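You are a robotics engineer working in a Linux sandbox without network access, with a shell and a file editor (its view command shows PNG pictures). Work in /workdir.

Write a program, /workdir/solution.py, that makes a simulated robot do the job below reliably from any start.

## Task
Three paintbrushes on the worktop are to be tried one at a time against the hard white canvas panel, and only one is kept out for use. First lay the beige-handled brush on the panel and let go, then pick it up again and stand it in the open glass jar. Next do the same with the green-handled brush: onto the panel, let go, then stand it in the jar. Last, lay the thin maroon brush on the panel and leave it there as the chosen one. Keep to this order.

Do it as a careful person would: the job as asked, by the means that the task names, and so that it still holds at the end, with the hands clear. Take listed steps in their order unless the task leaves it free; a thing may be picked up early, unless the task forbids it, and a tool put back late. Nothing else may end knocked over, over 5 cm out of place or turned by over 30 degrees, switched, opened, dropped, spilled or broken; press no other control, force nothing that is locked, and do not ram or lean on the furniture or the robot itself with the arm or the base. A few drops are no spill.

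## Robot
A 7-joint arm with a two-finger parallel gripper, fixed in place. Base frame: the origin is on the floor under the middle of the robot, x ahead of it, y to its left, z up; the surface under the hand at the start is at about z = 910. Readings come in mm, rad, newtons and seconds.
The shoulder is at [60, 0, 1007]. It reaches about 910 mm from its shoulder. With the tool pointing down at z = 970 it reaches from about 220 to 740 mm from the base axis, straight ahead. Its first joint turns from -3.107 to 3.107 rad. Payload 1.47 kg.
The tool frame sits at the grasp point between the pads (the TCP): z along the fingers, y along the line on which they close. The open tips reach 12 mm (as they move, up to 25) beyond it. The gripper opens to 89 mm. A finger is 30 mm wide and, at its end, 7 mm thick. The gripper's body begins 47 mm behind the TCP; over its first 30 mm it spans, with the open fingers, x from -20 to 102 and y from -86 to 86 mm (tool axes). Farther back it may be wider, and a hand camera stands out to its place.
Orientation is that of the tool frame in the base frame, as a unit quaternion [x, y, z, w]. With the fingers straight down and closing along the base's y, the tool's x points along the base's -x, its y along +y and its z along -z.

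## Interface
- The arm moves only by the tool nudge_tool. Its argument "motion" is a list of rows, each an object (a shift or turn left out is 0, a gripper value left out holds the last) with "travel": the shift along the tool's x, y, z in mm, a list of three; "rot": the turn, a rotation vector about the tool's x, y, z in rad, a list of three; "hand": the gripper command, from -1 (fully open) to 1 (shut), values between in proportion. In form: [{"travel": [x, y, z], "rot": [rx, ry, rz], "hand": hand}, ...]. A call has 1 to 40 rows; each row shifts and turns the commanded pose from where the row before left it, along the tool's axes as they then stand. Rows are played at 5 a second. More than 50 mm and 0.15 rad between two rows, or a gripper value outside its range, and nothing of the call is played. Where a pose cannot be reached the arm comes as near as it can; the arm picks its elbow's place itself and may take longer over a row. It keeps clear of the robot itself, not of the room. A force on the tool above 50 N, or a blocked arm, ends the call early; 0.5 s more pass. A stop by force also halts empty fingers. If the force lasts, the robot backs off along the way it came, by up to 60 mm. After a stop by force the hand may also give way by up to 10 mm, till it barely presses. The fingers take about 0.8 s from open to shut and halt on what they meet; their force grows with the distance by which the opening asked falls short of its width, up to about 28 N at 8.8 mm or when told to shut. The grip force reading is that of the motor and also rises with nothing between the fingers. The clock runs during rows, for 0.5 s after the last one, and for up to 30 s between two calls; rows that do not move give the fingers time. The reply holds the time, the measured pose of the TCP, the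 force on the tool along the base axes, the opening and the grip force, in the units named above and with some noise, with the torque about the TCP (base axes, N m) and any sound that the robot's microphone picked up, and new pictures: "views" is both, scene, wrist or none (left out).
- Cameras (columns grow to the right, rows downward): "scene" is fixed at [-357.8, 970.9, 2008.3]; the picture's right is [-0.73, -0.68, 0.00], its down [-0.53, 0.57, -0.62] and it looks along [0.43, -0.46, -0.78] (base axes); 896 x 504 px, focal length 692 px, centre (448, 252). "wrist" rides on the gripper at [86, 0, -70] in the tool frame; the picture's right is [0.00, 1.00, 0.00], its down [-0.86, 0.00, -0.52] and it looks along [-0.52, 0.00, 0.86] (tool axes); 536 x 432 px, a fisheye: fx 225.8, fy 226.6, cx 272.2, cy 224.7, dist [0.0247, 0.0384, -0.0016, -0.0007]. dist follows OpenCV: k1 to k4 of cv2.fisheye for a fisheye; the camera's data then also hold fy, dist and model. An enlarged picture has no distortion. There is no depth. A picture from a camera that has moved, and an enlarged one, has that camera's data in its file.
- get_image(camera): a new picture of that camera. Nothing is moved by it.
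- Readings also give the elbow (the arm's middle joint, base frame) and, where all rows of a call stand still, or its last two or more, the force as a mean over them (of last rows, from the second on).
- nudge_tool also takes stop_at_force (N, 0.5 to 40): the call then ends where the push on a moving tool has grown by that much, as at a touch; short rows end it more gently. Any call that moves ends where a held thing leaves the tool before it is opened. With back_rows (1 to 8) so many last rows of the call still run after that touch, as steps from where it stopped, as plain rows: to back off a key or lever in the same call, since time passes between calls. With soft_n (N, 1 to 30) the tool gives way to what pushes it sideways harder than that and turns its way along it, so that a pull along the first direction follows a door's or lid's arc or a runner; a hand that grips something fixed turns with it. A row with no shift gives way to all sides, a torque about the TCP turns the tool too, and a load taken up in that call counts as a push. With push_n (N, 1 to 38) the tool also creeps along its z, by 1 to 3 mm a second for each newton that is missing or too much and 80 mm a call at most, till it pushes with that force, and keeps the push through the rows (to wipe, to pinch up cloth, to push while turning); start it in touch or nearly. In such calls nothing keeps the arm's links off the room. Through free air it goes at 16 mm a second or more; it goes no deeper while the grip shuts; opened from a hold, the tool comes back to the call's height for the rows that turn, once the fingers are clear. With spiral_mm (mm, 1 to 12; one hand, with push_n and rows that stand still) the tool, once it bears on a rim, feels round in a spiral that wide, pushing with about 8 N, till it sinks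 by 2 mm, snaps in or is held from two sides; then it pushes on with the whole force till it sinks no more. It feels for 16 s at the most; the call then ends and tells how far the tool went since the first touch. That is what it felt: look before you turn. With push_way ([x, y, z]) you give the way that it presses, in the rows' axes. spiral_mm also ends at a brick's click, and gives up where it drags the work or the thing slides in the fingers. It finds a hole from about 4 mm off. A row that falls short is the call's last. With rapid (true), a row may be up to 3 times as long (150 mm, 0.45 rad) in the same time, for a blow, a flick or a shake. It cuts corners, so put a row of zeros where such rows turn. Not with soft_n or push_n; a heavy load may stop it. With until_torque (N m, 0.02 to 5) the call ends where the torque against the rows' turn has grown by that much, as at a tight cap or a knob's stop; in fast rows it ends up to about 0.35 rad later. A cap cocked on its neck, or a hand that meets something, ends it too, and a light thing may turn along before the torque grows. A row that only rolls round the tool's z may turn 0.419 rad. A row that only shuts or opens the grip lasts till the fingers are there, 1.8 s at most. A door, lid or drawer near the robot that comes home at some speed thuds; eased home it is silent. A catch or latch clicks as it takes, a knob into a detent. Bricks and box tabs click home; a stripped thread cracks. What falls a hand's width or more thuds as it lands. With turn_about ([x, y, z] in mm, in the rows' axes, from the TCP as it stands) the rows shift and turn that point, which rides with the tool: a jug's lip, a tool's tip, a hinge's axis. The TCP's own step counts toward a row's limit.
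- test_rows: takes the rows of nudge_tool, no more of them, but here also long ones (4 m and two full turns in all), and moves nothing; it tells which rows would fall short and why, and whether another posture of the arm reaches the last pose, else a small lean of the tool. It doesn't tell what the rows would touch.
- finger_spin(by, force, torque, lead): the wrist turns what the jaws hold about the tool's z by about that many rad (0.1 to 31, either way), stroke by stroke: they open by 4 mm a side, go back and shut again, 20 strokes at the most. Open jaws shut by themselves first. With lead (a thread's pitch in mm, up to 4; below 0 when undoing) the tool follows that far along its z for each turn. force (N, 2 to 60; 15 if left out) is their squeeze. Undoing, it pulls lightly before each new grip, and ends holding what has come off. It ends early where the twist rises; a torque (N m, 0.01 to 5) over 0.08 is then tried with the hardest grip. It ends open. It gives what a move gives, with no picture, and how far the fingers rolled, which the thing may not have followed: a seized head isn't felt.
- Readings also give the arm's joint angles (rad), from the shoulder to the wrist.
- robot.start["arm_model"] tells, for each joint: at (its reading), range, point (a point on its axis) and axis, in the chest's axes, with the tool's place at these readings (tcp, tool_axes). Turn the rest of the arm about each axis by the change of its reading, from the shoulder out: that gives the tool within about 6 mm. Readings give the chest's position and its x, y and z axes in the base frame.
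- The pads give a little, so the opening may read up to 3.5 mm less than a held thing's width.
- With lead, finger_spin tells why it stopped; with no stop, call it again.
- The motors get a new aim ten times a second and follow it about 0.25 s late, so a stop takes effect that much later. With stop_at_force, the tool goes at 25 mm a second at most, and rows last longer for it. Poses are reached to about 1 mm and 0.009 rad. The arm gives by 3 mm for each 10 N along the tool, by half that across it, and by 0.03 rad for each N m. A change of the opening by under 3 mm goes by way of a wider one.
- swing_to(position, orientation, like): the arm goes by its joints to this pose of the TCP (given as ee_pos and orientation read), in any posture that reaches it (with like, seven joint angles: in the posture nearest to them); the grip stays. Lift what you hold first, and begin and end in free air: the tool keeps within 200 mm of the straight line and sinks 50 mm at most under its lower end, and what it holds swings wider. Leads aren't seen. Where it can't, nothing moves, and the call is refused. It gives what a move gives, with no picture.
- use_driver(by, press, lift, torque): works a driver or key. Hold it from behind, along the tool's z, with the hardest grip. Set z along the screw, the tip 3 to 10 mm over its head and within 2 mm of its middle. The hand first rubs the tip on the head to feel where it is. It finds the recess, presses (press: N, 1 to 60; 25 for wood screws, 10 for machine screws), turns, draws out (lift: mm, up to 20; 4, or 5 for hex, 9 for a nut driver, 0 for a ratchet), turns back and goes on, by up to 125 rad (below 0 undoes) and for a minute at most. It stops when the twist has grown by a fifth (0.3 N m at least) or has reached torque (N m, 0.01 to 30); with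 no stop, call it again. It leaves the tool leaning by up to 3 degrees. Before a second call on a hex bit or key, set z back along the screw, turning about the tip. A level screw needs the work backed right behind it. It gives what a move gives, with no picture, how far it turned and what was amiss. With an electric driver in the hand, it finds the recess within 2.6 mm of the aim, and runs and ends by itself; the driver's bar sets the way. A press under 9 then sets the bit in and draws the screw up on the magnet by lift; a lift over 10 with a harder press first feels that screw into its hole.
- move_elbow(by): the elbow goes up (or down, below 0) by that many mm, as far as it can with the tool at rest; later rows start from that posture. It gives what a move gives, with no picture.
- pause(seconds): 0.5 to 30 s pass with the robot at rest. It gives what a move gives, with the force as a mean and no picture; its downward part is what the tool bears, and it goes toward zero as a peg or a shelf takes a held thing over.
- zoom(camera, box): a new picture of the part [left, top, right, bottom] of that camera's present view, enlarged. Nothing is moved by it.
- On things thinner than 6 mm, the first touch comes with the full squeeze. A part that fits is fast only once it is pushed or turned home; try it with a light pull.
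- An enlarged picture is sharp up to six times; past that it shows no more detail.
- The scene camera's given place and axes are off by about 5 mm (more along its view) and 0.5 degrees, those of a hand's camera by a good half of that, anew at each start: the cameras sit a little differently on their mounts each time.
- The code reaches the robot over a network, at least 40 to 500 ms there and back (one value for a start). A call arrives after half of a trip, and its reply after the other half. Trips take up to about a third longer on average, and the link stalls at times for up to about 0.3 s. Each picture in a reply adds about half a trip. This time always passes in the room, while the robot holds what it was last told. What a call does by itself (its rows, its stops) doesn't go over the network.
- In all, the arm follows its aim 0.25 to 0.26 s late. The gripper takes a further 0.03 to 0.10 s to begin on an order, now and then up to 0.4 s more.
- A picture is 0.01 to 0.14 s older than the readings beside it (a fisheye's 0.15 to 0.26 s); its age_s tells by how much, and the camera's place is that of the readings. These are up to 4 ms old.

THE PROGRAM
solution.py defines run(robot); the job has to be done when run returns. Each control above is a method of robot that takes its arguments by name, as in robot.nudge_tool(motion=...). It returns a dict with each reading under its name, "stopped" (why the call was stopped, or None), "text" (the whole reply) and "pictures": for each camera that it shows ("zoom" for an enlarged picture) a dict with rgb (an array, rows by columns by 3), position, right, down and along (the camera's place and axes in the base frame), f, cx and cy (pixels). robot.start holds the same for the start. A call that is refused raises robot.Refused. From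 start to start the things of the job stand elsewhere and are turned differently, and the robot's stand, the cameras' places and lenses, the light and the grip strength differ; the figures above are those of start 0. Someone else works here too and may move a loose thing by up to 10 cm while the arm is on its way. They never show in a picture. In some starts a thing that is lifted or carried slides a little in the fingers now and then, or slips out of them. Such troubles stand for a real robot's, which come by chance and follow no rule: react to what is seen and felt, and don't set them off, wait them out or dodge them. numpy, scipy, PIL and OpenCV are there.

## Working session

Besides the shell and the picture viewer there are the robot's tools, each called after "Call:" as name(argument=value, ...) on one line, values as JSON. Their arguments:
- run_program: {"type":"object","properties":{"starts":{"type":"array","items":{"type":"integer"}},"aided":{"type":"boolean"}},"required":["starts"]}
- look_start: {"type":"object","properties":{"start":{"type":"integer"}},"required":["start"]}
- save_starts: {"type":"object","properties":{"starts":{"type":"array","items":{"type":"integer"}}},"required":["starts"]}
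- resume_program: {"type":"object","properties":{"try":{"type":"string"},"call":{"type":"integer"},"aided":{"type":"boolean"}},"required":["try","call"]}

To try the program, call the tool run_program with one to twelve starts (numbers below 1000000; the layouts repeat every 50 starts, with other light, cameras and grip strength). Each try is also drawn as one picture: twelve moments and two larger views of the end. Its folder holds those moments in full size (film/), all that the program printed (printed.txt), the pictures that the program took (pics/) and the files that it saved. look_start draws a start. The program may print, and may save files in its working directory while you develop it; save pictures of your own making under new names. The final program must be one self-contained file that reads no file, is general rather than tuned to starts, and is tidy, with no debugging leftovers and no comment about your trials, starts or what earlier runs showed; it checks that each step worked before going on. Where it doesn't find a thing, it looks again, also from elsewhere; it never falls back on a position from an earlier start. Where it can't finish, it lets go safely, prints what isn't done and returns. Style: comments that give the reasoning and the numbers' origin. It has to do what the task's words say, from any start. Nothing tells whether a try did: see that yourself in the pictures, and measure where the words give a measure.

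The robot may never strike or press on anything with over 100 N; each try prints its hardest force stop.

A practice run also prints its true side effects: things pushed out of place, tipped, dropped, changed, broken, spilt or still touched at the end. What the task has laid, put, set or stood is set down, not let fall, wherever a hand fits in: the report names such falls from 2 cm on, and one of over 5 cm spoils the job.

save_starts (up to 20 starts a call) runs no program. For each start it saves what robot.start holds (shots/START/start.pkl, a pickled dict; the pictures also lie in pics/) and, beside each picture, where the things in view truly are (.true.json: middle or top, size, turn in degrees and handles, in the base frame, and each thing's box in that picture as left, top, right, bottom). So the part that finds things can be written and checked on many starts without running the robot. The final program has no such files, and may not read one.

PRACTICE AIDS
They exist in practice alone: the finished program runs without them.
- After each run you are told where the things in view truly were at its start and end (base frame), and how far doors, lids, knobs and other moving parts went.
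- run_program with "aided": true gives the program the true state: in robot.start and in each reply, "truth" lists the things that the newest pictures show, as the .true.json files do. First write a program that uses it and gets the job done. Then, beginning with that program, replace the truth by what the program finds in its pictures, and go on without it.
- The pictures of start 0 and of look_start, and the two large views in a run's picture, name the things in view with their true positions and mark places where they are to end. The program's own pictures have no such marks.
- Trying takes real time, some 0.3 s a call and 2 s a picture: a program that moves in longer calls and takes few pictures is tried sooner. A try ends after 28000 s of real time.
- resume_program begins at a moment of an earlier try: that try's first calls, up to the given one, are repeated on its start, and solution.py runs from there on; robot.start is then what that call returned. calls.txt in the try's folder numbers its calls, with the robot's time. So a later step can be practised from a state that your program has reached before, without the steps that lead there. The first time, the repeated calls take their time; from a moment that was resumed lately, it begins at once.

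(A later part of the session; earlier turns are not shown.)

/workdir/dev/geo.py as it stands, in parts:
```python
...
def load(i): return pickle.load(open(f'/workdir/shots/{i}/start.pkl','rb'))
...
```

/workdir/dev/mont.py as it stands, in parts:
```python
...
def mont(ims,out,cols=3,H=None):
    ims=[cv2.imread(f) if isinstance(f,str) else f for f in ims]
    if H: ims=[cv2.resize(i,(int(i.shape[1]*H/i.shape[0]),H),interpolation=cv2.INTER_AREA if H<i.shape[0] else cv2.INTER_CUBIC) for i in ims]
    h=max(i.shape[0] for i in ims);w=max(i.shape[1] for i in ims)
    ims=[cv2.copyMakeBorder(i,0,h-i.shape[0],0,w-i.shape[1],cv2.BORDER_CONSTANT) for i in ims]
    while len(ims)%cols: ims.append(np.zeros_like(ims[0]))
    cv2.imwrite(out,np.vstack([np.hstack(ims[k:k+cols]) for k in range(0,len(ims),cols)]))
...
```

Call:
run_program(starts=[0,2,4,6,7,8,10,14,16,17,18,19], aided=true)

```text
start 0: the program ran to its end; ended at 13 s after 17 calls; force stops 0; side effects: none; picture: runs/005_start0/film.png
truly, at the start (base frame, mm): flat paintbrush middle [91.0, 490.0, 917.0], turned 130.0 degrees; small canvas panel middle [304.0, 317.0, 912.0], turned -154.0 degrees; brush jar top [319.0, 538.0, 914.0], turned 53.0 degrees; flat paintbrush middle [116.0, 579.0, 917.0], turned 126.0 degrees; short maroon paintbrush middle [484.0, 439.0, 914.0], turned 174.0 degrees; rubber stamp middle [426.0, 108.0, 949.0], turned -45.0 degrees; ink pad middle [515.0, 203.0, 918.0], turned -45.0 degrees
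truly, at the end (base frame, mm): flat paintbrush middle [91.0, 490.0, 917.0], turned 130.0 degrees; small canvas panel middle [304.0, 317.0, 912.0], turned -154.0 degrees; brush jar top [319.0, 538.0, 914.0], turned 53.0 degrees; flat paintbrush middle [116.0, 579.0, 917.0], turned 126.0 degrees; short maroon paintbrush middle [484.0, 439.0, 914.0], turned 174.0 degrees
truly, parts that move: green paint pump head slides from 0 (shut) to 20 (open) mm: -0 at the start, -0 to -0 on the way, -0 at the end; water mister trigger turns from 0 (shut) to 20 (open) degrees: -0 at the start, -0 to -0 on the way, -0 at the end; top sink unit drawer slides from 0 (shut) to 475 (open) mm: 0 at the start, 0 to 0 on the way, 0 at the end; tap spout turns from 0 (shut) to 60 (open) degrees: 0 at the start, 0 to 0 on the way, 0 at the end
[0.69465837 0.7193398  0.        ] 286.0
[0.63, -0.213, 0.017, 1.773, -0.056, 1.206, 0.157] None
[0.944, -0.182, 0.049, 1.738, -0.066, 1.211, 0.204] None
[1.066, -0.009, 0.236, 1.555, -0.115, 1.227, 0.319] None
[1.649, 0.264, -0.141, 1.215, -0.047, 1.286, 0.225] None
[1.428, -0.794, 0.101, 1.939, -0.152, 1.719, 0.661] None

start 2: the program ran to its end; ended at 19 s after 17 calls; force stops 0; side effects: none; picture: runs/005_start2/film.png
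truly, at the start (base frame, mm): flat paintbrush middle [43.0, 462.0, 917.0], turned 139.0 degrees; small canvas panel middle [320.0, 304.0, 912.0], turned 109.0 degrees; brush jar top [161.0, 709.0, 914.0], turned 6.0 degrees; flat paintbrush middle [107.0, 580.0, 917.0], turned 163.0 degrees; short maroon paintbrush middle [425.0, 464.0, 914.0], turned 143.0 degrees; green paint pump head middle [616.0, 412.0, 1095.0], slid to -0.0 (shut 0.0, open 20.0); rubber stamp middle [462.0, 144.0, 949.0], turned -45.0 degrees; ink pad middle [550.0, 239.0, 918.0], turned -45.0 degrees; green paint pump middle [631.0, 427.0, 988.0], turned -45.0 degrees; mixing cup middle [468.0, 590.0, 936.0], turned 135.0 degrees; water mister middle [405.0, 681.0, 1022.0], turned -125.0 degrees; water mister trigger middle [423.0, 706.0, 1090.0], turned to -0.0 degrees (shut 0.0, open 20.0); mixing cup middle [579.0, 552.0, 936.0], turned 135.0 degrees
truly, at the end (base frame, mm): flat paintbrush middle [43.0, 462.0, 917.0], turned 139.0 degrees; small canvas panel middle [320.0, 304.0, 912.0], turned 109.0 degrees; brush jar top [161.0, 709.0, 914.0], turned 6.0 degrees; flat paintbrush middle [107.0, 580.0, 917.0], turned 163.0 degrees; short maroon paintbrush middle [425.0, 464.0, 914.0], turned 143.0 degrees
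truly, parts that move: green paint pump head slides from 0 (shut) to 20 (open) mm: -0 at the start, -0 to -0 on the way, -0 at the end; water mister trigger turns from 0 (shut) to 20 (open) degrees: -0 at the start, -0 to -0 on the way, -0 at the end
[0.70710678 0.70710678 0.        ] 326.0
[0.6, -0.084, 0.042, 1.641, -0.061, 1.206, 0.168] None
[0.742, -0.051, 0.216, 1.602, -0.059, 1.213, 0.185] None
[1.37, 0.124, -0.134, 1.393, -0.084, 1.255, 0.265] None
[1.47, 0.403, 0.005, 1.012, -0.077, 1.346, 0.192] None
[1.553, -0.703, -0.014, 1.897, -0.248, 1.682, 0.696] None

start 4: the program ran to its end; ended at 12 s after 17 calls; force stops 0; side effects: none; picture: runs/005_start4/film.png
truly, at the start (base frame, mm): flat paintbrush middle [323.0, 339.0, 917.0], turned 83.0 degrees; small canvas panel middle [382.0, 40.0, 912.0], turned -70.0 degrees; flat paintbrush middle [440.0, 368.0, 917.0], turned 90.0 degrees; short maroon paintbrush middle [608.0, 30.0, 914.0], turned 15.0 degrees; glass jar middle [554.0, 143.0, 961.0], turned -56.0 degrees; green paint pump head middle [677.0, -87.0, 1095.0], slid to -0.0 (shut 0.0, open 20.0); rubber stamp middle [378.0, -175.0, 949.0], turned -90.0 degrees; water mister trigger middle [748.0, 251.0, 1090.0], turned to -0.0 degrees (shut 0.0, open 20.0); ink pad middle [508.0, -170.0, 918.0], turned -90.0 degrees; water mister middle [718.0, 245.0, 1022.0], turned -170.0 degrees; mixing cup middle [698.0, 143.0, 936.0], turned 90.0 degrees; green paint pump middle [698.0, -87.0, 988.0], turned -90.0 degrees
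truly, at the end (base frame, mm): flat paintbrush middle [323.0, 339.0, 917.0], turned 83.0 degrees; small canvas panel middle [382.0, 40.0, 912.0], turned -70.0 degrees; flat paintbrush middle [440.0, 368.0, 917.0], turned 90.0 degrees; short maroon paintbrush middle [608.0, 30.0, 914.0], turned 15.0 degrees; glass jar middle [554.0, 143.0, 961.0], turned -56.0 degrees; rubber stamp middle [378.0, -175.0, 949.0], turned -90.0 degrees
truly, parts that move: green paint pump head slides from 0 (shut) to 20 (open) mm: -0 at the start, -0 to -0 on the way, -0 at the end; water mister trigger turns from 0 (shut) to 20 (open) degrees: -0 at the start, -0 to -0 on the way, -0 at the end; top sink unit drawer slides from 0 (shut) to 475 (open) mm: 0 at the start, 0 to 0 on the way, 0 at the end
[1. 0. 0.] 274.0
[-0.258, -0.286, -0.014, 1.843, -0.016, 1.197, 0.033] None
[0.255, -0.309, -0.119, 1.859, -0.094, 1.208, 0.148] None
[0.368, -0.166, 0.072, 1.724, -0.087, 1.215, 0.258] None
[0.805, 0.065, -0.096, 1.468, -0.077, 1.234, 0.225] None
[0.845, -0.922, 0.009, 1.977, -0.26, 1.833, 0.749] None

start 6: the program ran to its end; ended at 14 s after 17 calls; force stops 0; side effects: none; picture: runs/005_start6/film.png
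truly, at the start (base frame, mm): flat paintbrush middle [217.0, 483.0, 917.0], turned 50.0 degrees; small canvas panel middle [321.0, 355.0, 912.0], turned 100.0 degrees; brush jar top [272.0, 713.0, 914.0], turned -14.0 degrees; flat paintbrush middle [155.0, 648.0, 917.0], turned 116.0 degrees; short maroon paintbrush middle [404.0, 503.0, 914.0], turned 135.0 degrees; rubber stamp middle [462.0, 214.0, 949.0], turned -45.0 degrees; ink pad middle [550.0, 310.0, 918.0], turned -45.0 degrees
truly, at the end (base frame, mm): flat paintbrush middle [217.0, 483.0, 917.0], turned 50.0 degrees; small canvas panel middle [321.0, 355.0, 912.0], turned 100.0 degrees; brush jar top [272.0, 713.0, 914.0], turned -14.0 degrees; flat paintbrush middle [155.0, 648.0, 917.0], turned 116.0 degrees; short maroon paintbrush middle [404.0, 503.0, 914.0], turned 135.0 degrees; rubber stamp middle [462.0, 214.0, 949.0], turned -45.0 degrees
truly, parts that move: green paint pump head slides from 0 (shut) to 20 (open) mm: -0 at the start, -0 to -0 on the way, -0 at the end; top sink unit drawer slides from 0 (shut) to 475 (open) mm: 0 at the start, 0 to 0 on the way, 0 at the end; water mister trigger turns from 0 (shut) to 20 (open) degrees: -0 at the start, -0 to -0 on the way, -0 at the end
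[0.70710678 0.70710678 0.        ] 366.0
[0.819, 0.054, -0.168, 1.484, -0.061, 1.222, 0.178] None
[0.955, 0.087, -0.003, 1.445, -0.068, 1.227, 0.178] None
[1.307, 0.271, -0.115, 1.204, -0.056, 1.292, 0.22] None
[1.429, 0.641, 0.005, 0.632, -0.059, 1.487, 0.143] None
[1.454, -0.62, -0.024, 1.859, -0.218, 1.618, 0.599] None

start 7: the program ran to its end; ended at 12 s after 17 calls; force stops 0; side effects: none; picture: runs/005_start7/film.png
truly, at the start (base frame, mm): flat paintbrush middle [58.0, 444.0, 917.0], turned 176.0 degrees; small canvas panel middle [322.0, 298.0, 912.0], turned -81.0 degrees; brush jar top [459.0, 739.0, 914.0], turned -140.0 degrees; flat paintbrush middle [187.0, 569.0, 917.0], turned 135.0 degrees; short maroon paintbrush middle [459.0, 466.0, 914.0], turned 91.0 degrees
truly, at the end (base frame, mm): flat paintbrush middle [58.0, 444.0, 917.0], turned 176.0 degrees; small canvas panel middle [322.0, 298.0, 912.0], turned -81.0 degrees; brush jar top [459.0, 739.0, 914.0], turned -140.0 degrees; flat paintbrush middle [187.0, 569.0, 917.0], turned 135.0 degrees; short maroon paintbrush middle [459.0, 466.0, 914.0], turned 91.0 degrees; water mister trigger middle [387.0, 671.0, 1090.0], turned to -0.0 degrees (shut 0.0, open 20.0); water mister middle [370.0, 646.0, 1022.0], turned -125.0 degrees; lid middle [283.0, 778.0, 917.0], turned 135.0 degrees; glass jar middle [459.0, 739.0, 961.0], turned -140.0 degrees
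truly, parts that move: green paint pump head slides from 0 (shut) to 20 (open) mm: -0 at the start, -0 to -0 on the way, -0 at the end; water mister trigger turns from 0 (shut) to 20 (open) degrees: -0 at the start, -0 to -0 on the way, -0 at the end; top sink unit drawer slides from 0 (shut) to 475 (open) mm: 0 at the start, 0 to 0 on the way, 0 at the end
[0.70710678 0.70710678 0.        ] 274.0
[0.845, -0.262, -0.178, 1.813, -0.119, 1.21, 0.194] None
[0.969, -0.227, 0.012, 1.782, -0.075, 1.211, 0.209] None
[1.082, -0.047, 0.209, 1.597, -0.11, 1.229, 0.328] None
[1.628, 0.227, -0.115, 1.264, -0.065, 1.279, 0.244] None
refused it found no way there; nothing moved

start 8: the program ran to its end; ended at 15 s after 17 calls; force stops 0; side effects: none; picture: runs/005_start8/film.png
truly, at the start (base frame, mm): flat paintbrush middle [1.0, 552.0, 917.0], turned 126.0 degrees; small canvas panel middle [233.0, 328.0, 912.0], turned 29.0 degrees; brush jar top [149.0, 634.0, 914.0], turned 18.0 degrees; flat paintbrush middle [111.0, 564.0, 917.0], turned 135.0 degrees; short maroon paintbrush middle [383.0, 407.0, 914.0], turned -74.0 degrees; rubber stamp middle [391.0, 144.0, 949.0], turned -45.0 degrees; ink pad middle [479.0, 239.0, 918.0], turned -45.0 degrees; green paint pump head middle [600.0, 409.0, 1095.0], slid to -0.0 (shut 0.0, open 20.0); green paint pump middle [615.0, 424.0, 988.0], turned -45.0 degrees; mixing cup middle [453.0, 587.0, 936.0], turned 135.0 degrees; top sink unit drawer middle [324.0, 418.0, 787.0], slid to 0.0 (shut 0.0, open 475.0); mixing cup middle [564.0, 549.0, 936.0], turned 135.0 degrees
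truly, at the end (base frame, mm): flat paintbrush middle [1.0, 552.0, 917.0], turned 126.0 degrees; small canvas panel middle [233.0, 328.0, 912.0], turned 29.0 degrees; brush jar top [149.0, 634.0, 914.0], turned 18.0 degrees; flat paintbrush middle [111.0, 564.0, 917.0], turned 135.0 degrees; short maroon paintbrush middle [383.0, 407.0, 914.0], turned -74.0 degrees; glass jar middle [149.0, 634.0, 961.0], turned 18.0 degrees; water mister trigger middle [352.0, 706.0, 1090.0], turned to -0.0 degrees (shut 0.0, open 20.0); water mister middle [334.0, 681.0, 1022.0], turned -125.0 degrees; lid middle [247.0, 813.0, 917.0], turned 135.0 degrees
truly, parts that move: green paint pump head slides from 0 (shut) to 20 (open) mm: -0 at the start, -0 to -0 on the way, -0 at the end; top sink unit drawer slides from 0 (shut) to 475 (open) mm: 0 at the start, 0 to 0 on the way, 0 at the end; water mister trigger turns from 0 (shut) to 20 (open) degrees: -0 at the start, -0 to -0 on the way, -0 at the end
[0.68199836 0.7313537  0.        ] 270.0
[0.606, -0.267, 0.049, 1.822, -0.042, 1.21, 0.143] None
[0.984, -0.23, 0.037, 1.787, -0.072, 1.213, 0.218] None
[1.096, -0.054, 0.232, 1.602, -0.106, 1.227, 0.325] None
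[1.623, 0.223, -0.056, 1.265, -0.084, 1.281, 0.262] None
refused it found no way there; nothing moved

start 10: the program ran to its end; ended at 14 s after 17 calls; force stops 0; side effects: none; picture: runs/005_start10/film.png
truly, at the start (base frame, mm): flat paintbrush middle [82.0, 554.0, 917.0], turned 135.0 degrees; small canvas panel middle [340.0, 424.0, 912.0], turned -110.0 degrees; brush jar top [151.0, 580.0, 914.0], turned 36.0 degrees; flat paintbrush middle [137.0, 744.0, 917.0], turned 47.0 degrees; short maroon paintbrush middle [443.0, 602.0, 914.0], turned 133.0 degrees; rubber stamp middle [497.0, 179.0, 949.0], turned -45.0 degrees; green paint pump head middle [635.0, 464.0, 1095.0], slid to -0.0 (shut 0.0, open 20.0); ink pad middle [585.0, 274.0, 918.0], turned -45.0 degrees; green paint pump middle [650.0, 479.0, 988.0], turned -45.0 degrees; mixing cup middle [487.0, 641.0, 936.0], turned 135.0 degrees; glass jar middle [151.0, 580.0, 961.0], turned 36.0 degrees; mixing cup middle [598.0, 604.0, 936.0], turned 135.0 degrees
truly, at the end (base frame, mm): flat paintbrush middle [82.0, 554.0, 917.0], turned 135.0 degrees; small canvas panel middle [340.0, 424.0, 912.0], turned -110.0 degrees; brush jar top [151.0, 580.0, 914.0], turned 36.0 degrees; flat paintbrush middle [137.0, 744.0, 917.0], turned 47.0 degrees; short maroon paintbrush middle [443.0, 602.0, 914.0], turned 133.0 degrees; glass jar middle [151.0, 580.0, 961.0], turned 36.0 degrees
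truly, parts that move: green paint pump head slides from 0 (shut) to 20 (open) mm: -0 at the start, -0 to -0 on the way, -0 at the end; water mister trigger turns from 0 (shut) to 20 (open) degrees: -0 at the start, -0 to -0 on the way, -0 at the end
[0.70710678 0.70710678 0.        ] 378.0
[0.695, 0.103, -0.037, 1.422, -0.066, 1.243, 0.182] None
[0.841, 0.133, 0.119, 1.388, -0.084, 1.243, 0.183] None
[1.274, 0.316, -0.091, 1.14, -0.054, 1.311, 0.208] None
[1.424, 0.764, -0.005, 0.419, -0.049, 1.573, 0.129] None
[1.262, -0.593, 0.059, 1.848, -0.136, 1.58, 0.504] None

start 14: the program ran to its end; ended at 14 s after 17 calls; force stops 0; side effects: none; picture: runs/005_start14/film.png
truly, at the start (base frame, mm): flat paintbrush middle [203.0, 382.0, 917.0], turned 136.0 degrees; small canvas panel middle [377.0, 238.0, 912.0], turned -135.0 degrees; brush jar top [397.0, 537.0, 914.0], turned 52.0 degrees; flat paintbrush middle [168.0, 487.0, 917.0], turned 133.0 degrees; short maroon paintbrush middle [468.0, 381.0, 914.0], turned 167.0 degrees; rubber stamp middle [497.0, 108.0, 949.0], turned -45.0 degrees; ink pad middle [585.0, 203.0, 918.0], turned -45.0 degrees
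truly, at the end (base frame, mm): flat paintbrush middle [203.0, 382.0, 917.0], turned 136.0 degrees; small canvas panel middle [377.0, 238.0, 912.0], turned -135.0 degrees; brush jar top [397.0, 537.0, 914.0], turned 52.0 degrees; flat paintbrush middle [168.0, 487.0, 917.0], turned 133.0 degrees; short maroon paintbrush middle [468.0, 381.0, 914.0], turned 167.0 degrees
truly, parts that move: green paint pump head slides from 0 (shut) to 20 (open) mm: -0 at the start, -0 to -0 on the way, -0 at the end; water mister trigger turns from 0 (shut) to 20 (open) degrees: -0 at the start, -0 to -0 on the way, -0 at the end; top sink unit drawer slides from 0 (shut) to 475 (open) mm: 0 at the start, 0 to 0 on the way, 0 at the end; tap spout turns from 0 (shut) to 60 (open) degrees: 0 at the start, 0 to 0 on the way, 0 at the end
[0.70710678 0.70710678 0.        ] 322.0
[0.604, -0.099, 0.037, 1.658, -0.059, 1.204, 0.166] None
[0.742, -0.072, 0.209, 1.625, -0.052, 1.204, 0.183] None
[1.419, 0.105, -0.183, 1.422, -0.082, 1.244, 0.271] None
[1.506, 0.393, -0.042, 1.025, -0.056, 1.349, 0.187] None
[1.574, -0.714, -0.016, 1.902, -0.255, 1.693, 0.712] None

start 16: the program ran to its end; ended at 11 s after 17 calls; force stops 0; side effects: none; picture: runs/005_start16/film.png
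truly, at the start (base frame, mm): flat paintbrush middle [512.0, -119.0, 917.0], turned 40.0 degrees; small canvas panel middle [310.0, -374.0, 912.0], turned 139.0 degrees; brush jar top [784.0, -258.0, 914.0], turned 72.0 degrees; flat paintbrush middle [547.0, -205.0, 917.0], turned 42.0 degrees; short maroon paintbrush middle [484.0, -455.0, 914.0], turned 108.0 degrees; glass jar middle [784.0, -258.0, 961.0], turned 72.0 degrees
truly, at the end (base frame, mm): flat paintbrush middle [512.0, -119.0, 917.0], turned 40.0 degrees; small canvas panel middle [310.0, -374.0, 912.0], turned 139.0 degrees; brush jar top [784.0, -258.0, 914.0], turned 72.0 degrees; flat paintbrush middle [547.0, -205.0, 917.0], turned 42.0 degrees; short maroon paintbrush middle [484.0, -455.0, 914.0], turned 108.0 degrees
truly, parts that move: green paint pump head slides from 0 (shut) to 20 (open) mm: -0 at the start, -0 to -0 on the way, -0 at the end; water mister trigger turns from 0 (shut) to 20 (open) degrees: -0 at the start, -0 to -0 on the way, -0 at the end; top sink unit drawer slides from 0 (shut) to 475 (open) mm: 0 at the start, 0 to 0 on the way, 0 at the end; tap spout turns from 0 (shut) to 60 (open) degrees: 0 at the start, 0 to 0 on the way, 0 at the end
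[ 0.70710678 -0.70710678 -0.        ] 378.0
[-1.093, 0.171, 0.017, 1.339, -0.003, 1.25, 0.014] None
[-0.913, 0.108, 0.136, 1.421, -0.019, 1.229, 0.005] None
[-0.447, 0.195, -0.077, 1.304, -0.014, 1.262, 0.068] None
[-0.293, 0.384, 0.035, 1.04, -0.026, 1.333, 0.023] None
[-0.538, -0.695, 0.009, 1.913, -0.082, 1.587, 0.237] None

start 17: the program ran to its end; ended at 16 s after 17 calls; force stops 0; side effects: none; picture: runs/005_start17/film.png
truly, at the start (base frame, mm): flat paintbrush middle [155.0, 537.0, 917.0], turned 135.0 degrees; small canvas panel middle [339.0, 292.0, 912.0], turned -149.0 degrees; brush jar top [249.0, 727.0, 914.0], turned -154.0 degrees; flat paintbrush middle [196.0, 613.0, 917.0], turned 158.0 degrees; short maroon paintbrush middle [492.0, 429.0, 914.0], turned 120.0 degrees; glass jar middle [249.0, 727.0, 961.0], turned -154.0 degrees
truly, at the end (base frame, mm): flat paintbrush middle [155.0, 537.0, 917.0], turned 135.0 degrees; small canvas panel middle [339.0, 292.0, 912.0], turned -149.0 degrees; brush jar top [249.0, 727.0, 914.0], turned -154.0 degrees; flat paintbrush middle [196.0, 613.0, 917.0], turned 158.0 degrees; short maroon paintbrush middle [492.0, 429.0, 914.0], turned 120.0 degrees
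truly, parts that move: water mister trigger turns from 0 (shut) to 20 (open) degrees: -0 at the start, -0 to -0 on the way, -0 at the end; top sink unit drawer slides from 0 (shut) to 475 (open) mm: 0 at the start, 0 to 0 on the way, 0 at the end; green paint pump head slides from 0 (shut) to 20 (open) mm: -0 at the start, -0 to -0 on the way, -0 at the end
[0.70710678 0.70710678 0.        ] 326.0
[0.567, -0.087, 0.073, 1.644, -0.056, 1.203, 0.164] None
[0.709, -0.054, 0.244, 1.606, -0.052, 1.21, 0.185] None
[1.4, 0.124, -0.169, 1.398, -0.079, 1.255, 0.262] None
[1.491, 0.414, -0.026, 0.993, -0.059, 1.361, 0.185] None
[1.557, -0.705, -0.016, 1.899, -0.244, 1.684, 0.695] None

start 18: the program ran to its end; ended at 18 s after 17 calls; force stops 0; side effects: none; picture: runs/005_start18/film.png
truly, at the start (base frame, mm): flat paintbrush middle [103.0, 407.0, 917.0], turned 143.0 degrees; small canvas panel middle [293.0, 279.0, 912.0], turned -135.0 degrees; flat paintbrush middle [137.0, 546.0, 917.0], turned 154.0 degrees; short maroon paintbrush middle [463.0, 408.0, 914.0], turned 43.0 degrees; glass jar middle [379.0, 450.0, 961.0], turned 174.0 degrees; rubber stamp middle [462.0, 144.0, 949.0], turned -45.0 degrees; green paint pump head middle [623.0, 361.0, 1095.0], slid to -0.0 (shut 0.0, open 20.0); ink pad middle [550.0, 239.0, 918.0], turned -45.0 degrees; mixing cup middle [475.0, 539.0, 936.0], turned 135.0 degrees; water mister trigger middle [423.0, 706.0, 1090.0], turned to -0.0 degrees (shut 0.0, open 20.0)
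truly, at the end (base frame, mm): flat paintbrush middle [103.0, 407.0, 917.0], turned 143.0 degrees; small canvas panel middle [293.0, 279.0, 912.0], turned -135.0 degrees; brush jar top [379.0, 450.0, 914.0], turned 174.0 degrees; flat paintbrush middle [137.0, 546.0, 917.0], turned 154.0 degrees; short maroon paintbrush middle [463.0, 408.0, 914.0], turned 43.0 degrees; glass jar middle [379.0, 450.0, 961.0], turned 174.0 degrees
truly, parts that move: green paint pump head slides from 0 (shut) to 20 (open) mm: -0 at the start, -0 to -0 on the way, -0 at the end; water mister trigger turns from 0 (shut) to 20 (open) degrees: -0 at the start, -0 to -0 on the way, -0 at the end; top sink unit drawer slides from 0 (shut) to 475 (open) mm: 0 at the start, 0 to 0 on the way, 0 at the end
[0.70710678 0.70710678 0.        ] 322.0
[0.613, -0.096, 0.026, 1.651, -0.054, 1.21, 0.164] None
[0.754, -0.068, 0.204, 1.623, -0.054, 1.206, 0.187] None
[1.415, 0.106, -0.178, 1.419, -0.082, 1.246, 0.267] None
[1.503, 0.394, -0.037, 1.023, -0.058, 1.347, 0.194] None
[1.567, -0.71, -0.012, 1.901, -0.251, 1.695, 0.707] None

start 19: the program ran to its end; ended at 18 s after 17 calls; force stops 0; side effects: none; picture: runs/005_start19/film.png
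truly, at the start (base frame, mm): flat paintbrush middle [177.0, 488.0, 917.0], turned 135.0 degrees; small canvas panel middle [388.0, 298.0, 912.0], turned 130.0 degrees; brush jar top [274.0, 647.0, 914.0], turned 62.0 degrees; flat paintbrush middle [275.0, 519.0, 917.0], turned 139.0 degrees; short maroon paintbrush middle [557.0, 422.0, 914.0], turned 50.0 degrees; glass jar middle [274.0, 647.0, 961.0], turned 62.0 degrees; water mister middle [441.0, 646.0, 1022.0], turned -125.0 degrees; water mister trigger middle [458.0, 671.0, 1090.0], turned to -0.0 degrees (shut 0.0, open 20.0)
truly, at the end (base frame, mm): flat paintbrush middle [177.0, 488.0, 917.0], turned 135.0 degrees; small canvas panel middle [388.0, 298.0, 912.0], turned 130.0 degrees; brush jar top [274.0, 647.0, 914.0], turned 62.0 degrees; flat paintbrush middle [275.0, 519.0, 917.0], turned 139.0 degrees; short maroon paintbrush middle [557.0, 422.0, 914.0], turned 50.0 degrees
truly, parts that move: water mister trigger turns from 0 (shut) to 20 (open) degrees: -0 at the start, -0 to -0 on the way, -0 at the end; green paint pump head slides from 0 (shut) to 20 (open) mm: -0 at the start, -0 to -0 on the way, -0 at the end; tap spout turns from 0 (shut) to 60 (open) degrees: 0 at the start, 0 to 0 on the way, 0 at the end
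[0.70710678 0.70710678 0.        ] 326.0
[0.613, -0.082, 0.028, 1.639, -0.059, 1.208, 0.162] None
[0.752, -0.056, 0.202, 1.609, -0.056, 1.21, 0.182] None
[1.381, 0.124, -0.147, 1.396, -0.077, 1.251, 0.264] None
[1.482, 0.403, -0.009, 1.014, -0.07, 1.342, 0.192] None
[1.562, -0.709, -0.017, 1.904, -0.25, 1.682, 0.702] None
```

```bash
cd /workdir; cat > dev/t7.py <<'E'
import sys;sys.path.insert(0,'dev')
from geo import *;from mont import mont
ims=[]
for i in (6,7,17,19):
    D=pickle.load(open(f'runs/005_start{i}/views.pkl','rb'))
    for tag,st,p,tr in D['views']:
        if tag=='zoom': ims.append(p['rgb'][:,:,::-1])
    print([(tag,p['f']) for tag,st,p,tr in D['views']])
mont(ims,'dev/m.png',4,H=480)
E
python3 dev/t7.py
```

```text
[('start_scene', 601.1), ('start_fish', 225.8), ('start_zoom', 247.0), ('fish', 225.8), ('zoom', 233.8), ('fish', 225.8), ('zoom', 233.8), ('fish', 225.8), ('zoom', 233.8), ('fish', 225.8), ('zoom', 233.8), ('scene', 601.1), ('scene_zoom', 806.0)]
[('start_scene', 687.0), ('start_fish', 225.8), ('start_zoom', 247.0), ('fish', 225.8), ('zoom', 233.8), ('fish', 225.8), ('zoom', 233.8), ('fish', 225.8), ('zoom', 233.8), ('fish', 225.8), ('zoom', 233.8), ('scene', 687.0), ('scene_zoom', 941.9)]
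[('start_scene', 608.2), ('start_fish', 225.8), ('start_zoom', 247.0), ('fish', 225.8), ('zoom', 233.8), ('fish', 225.8), ('zoom', 233.8), ('fish', 225.8), ('zoom', 233.8), ('fish', 225.8), ('zoom', 233.8), ('scene', 608.2), ('scene_zoom', 814.6)]
[('start_scene', 692.4), ('start_fish', 225.8), ('start_zoom', 247.0), ('fish', 225.8), ('zoom', 233.8), ('fish', 225.8), ('zoom', 233.8), ('fish', 225.8), ('zoom', 233.8), ('fish', 225.8), ('zoom', 233.8), ('scene', 692.4), ('scene_zoom', 958.1)]
```

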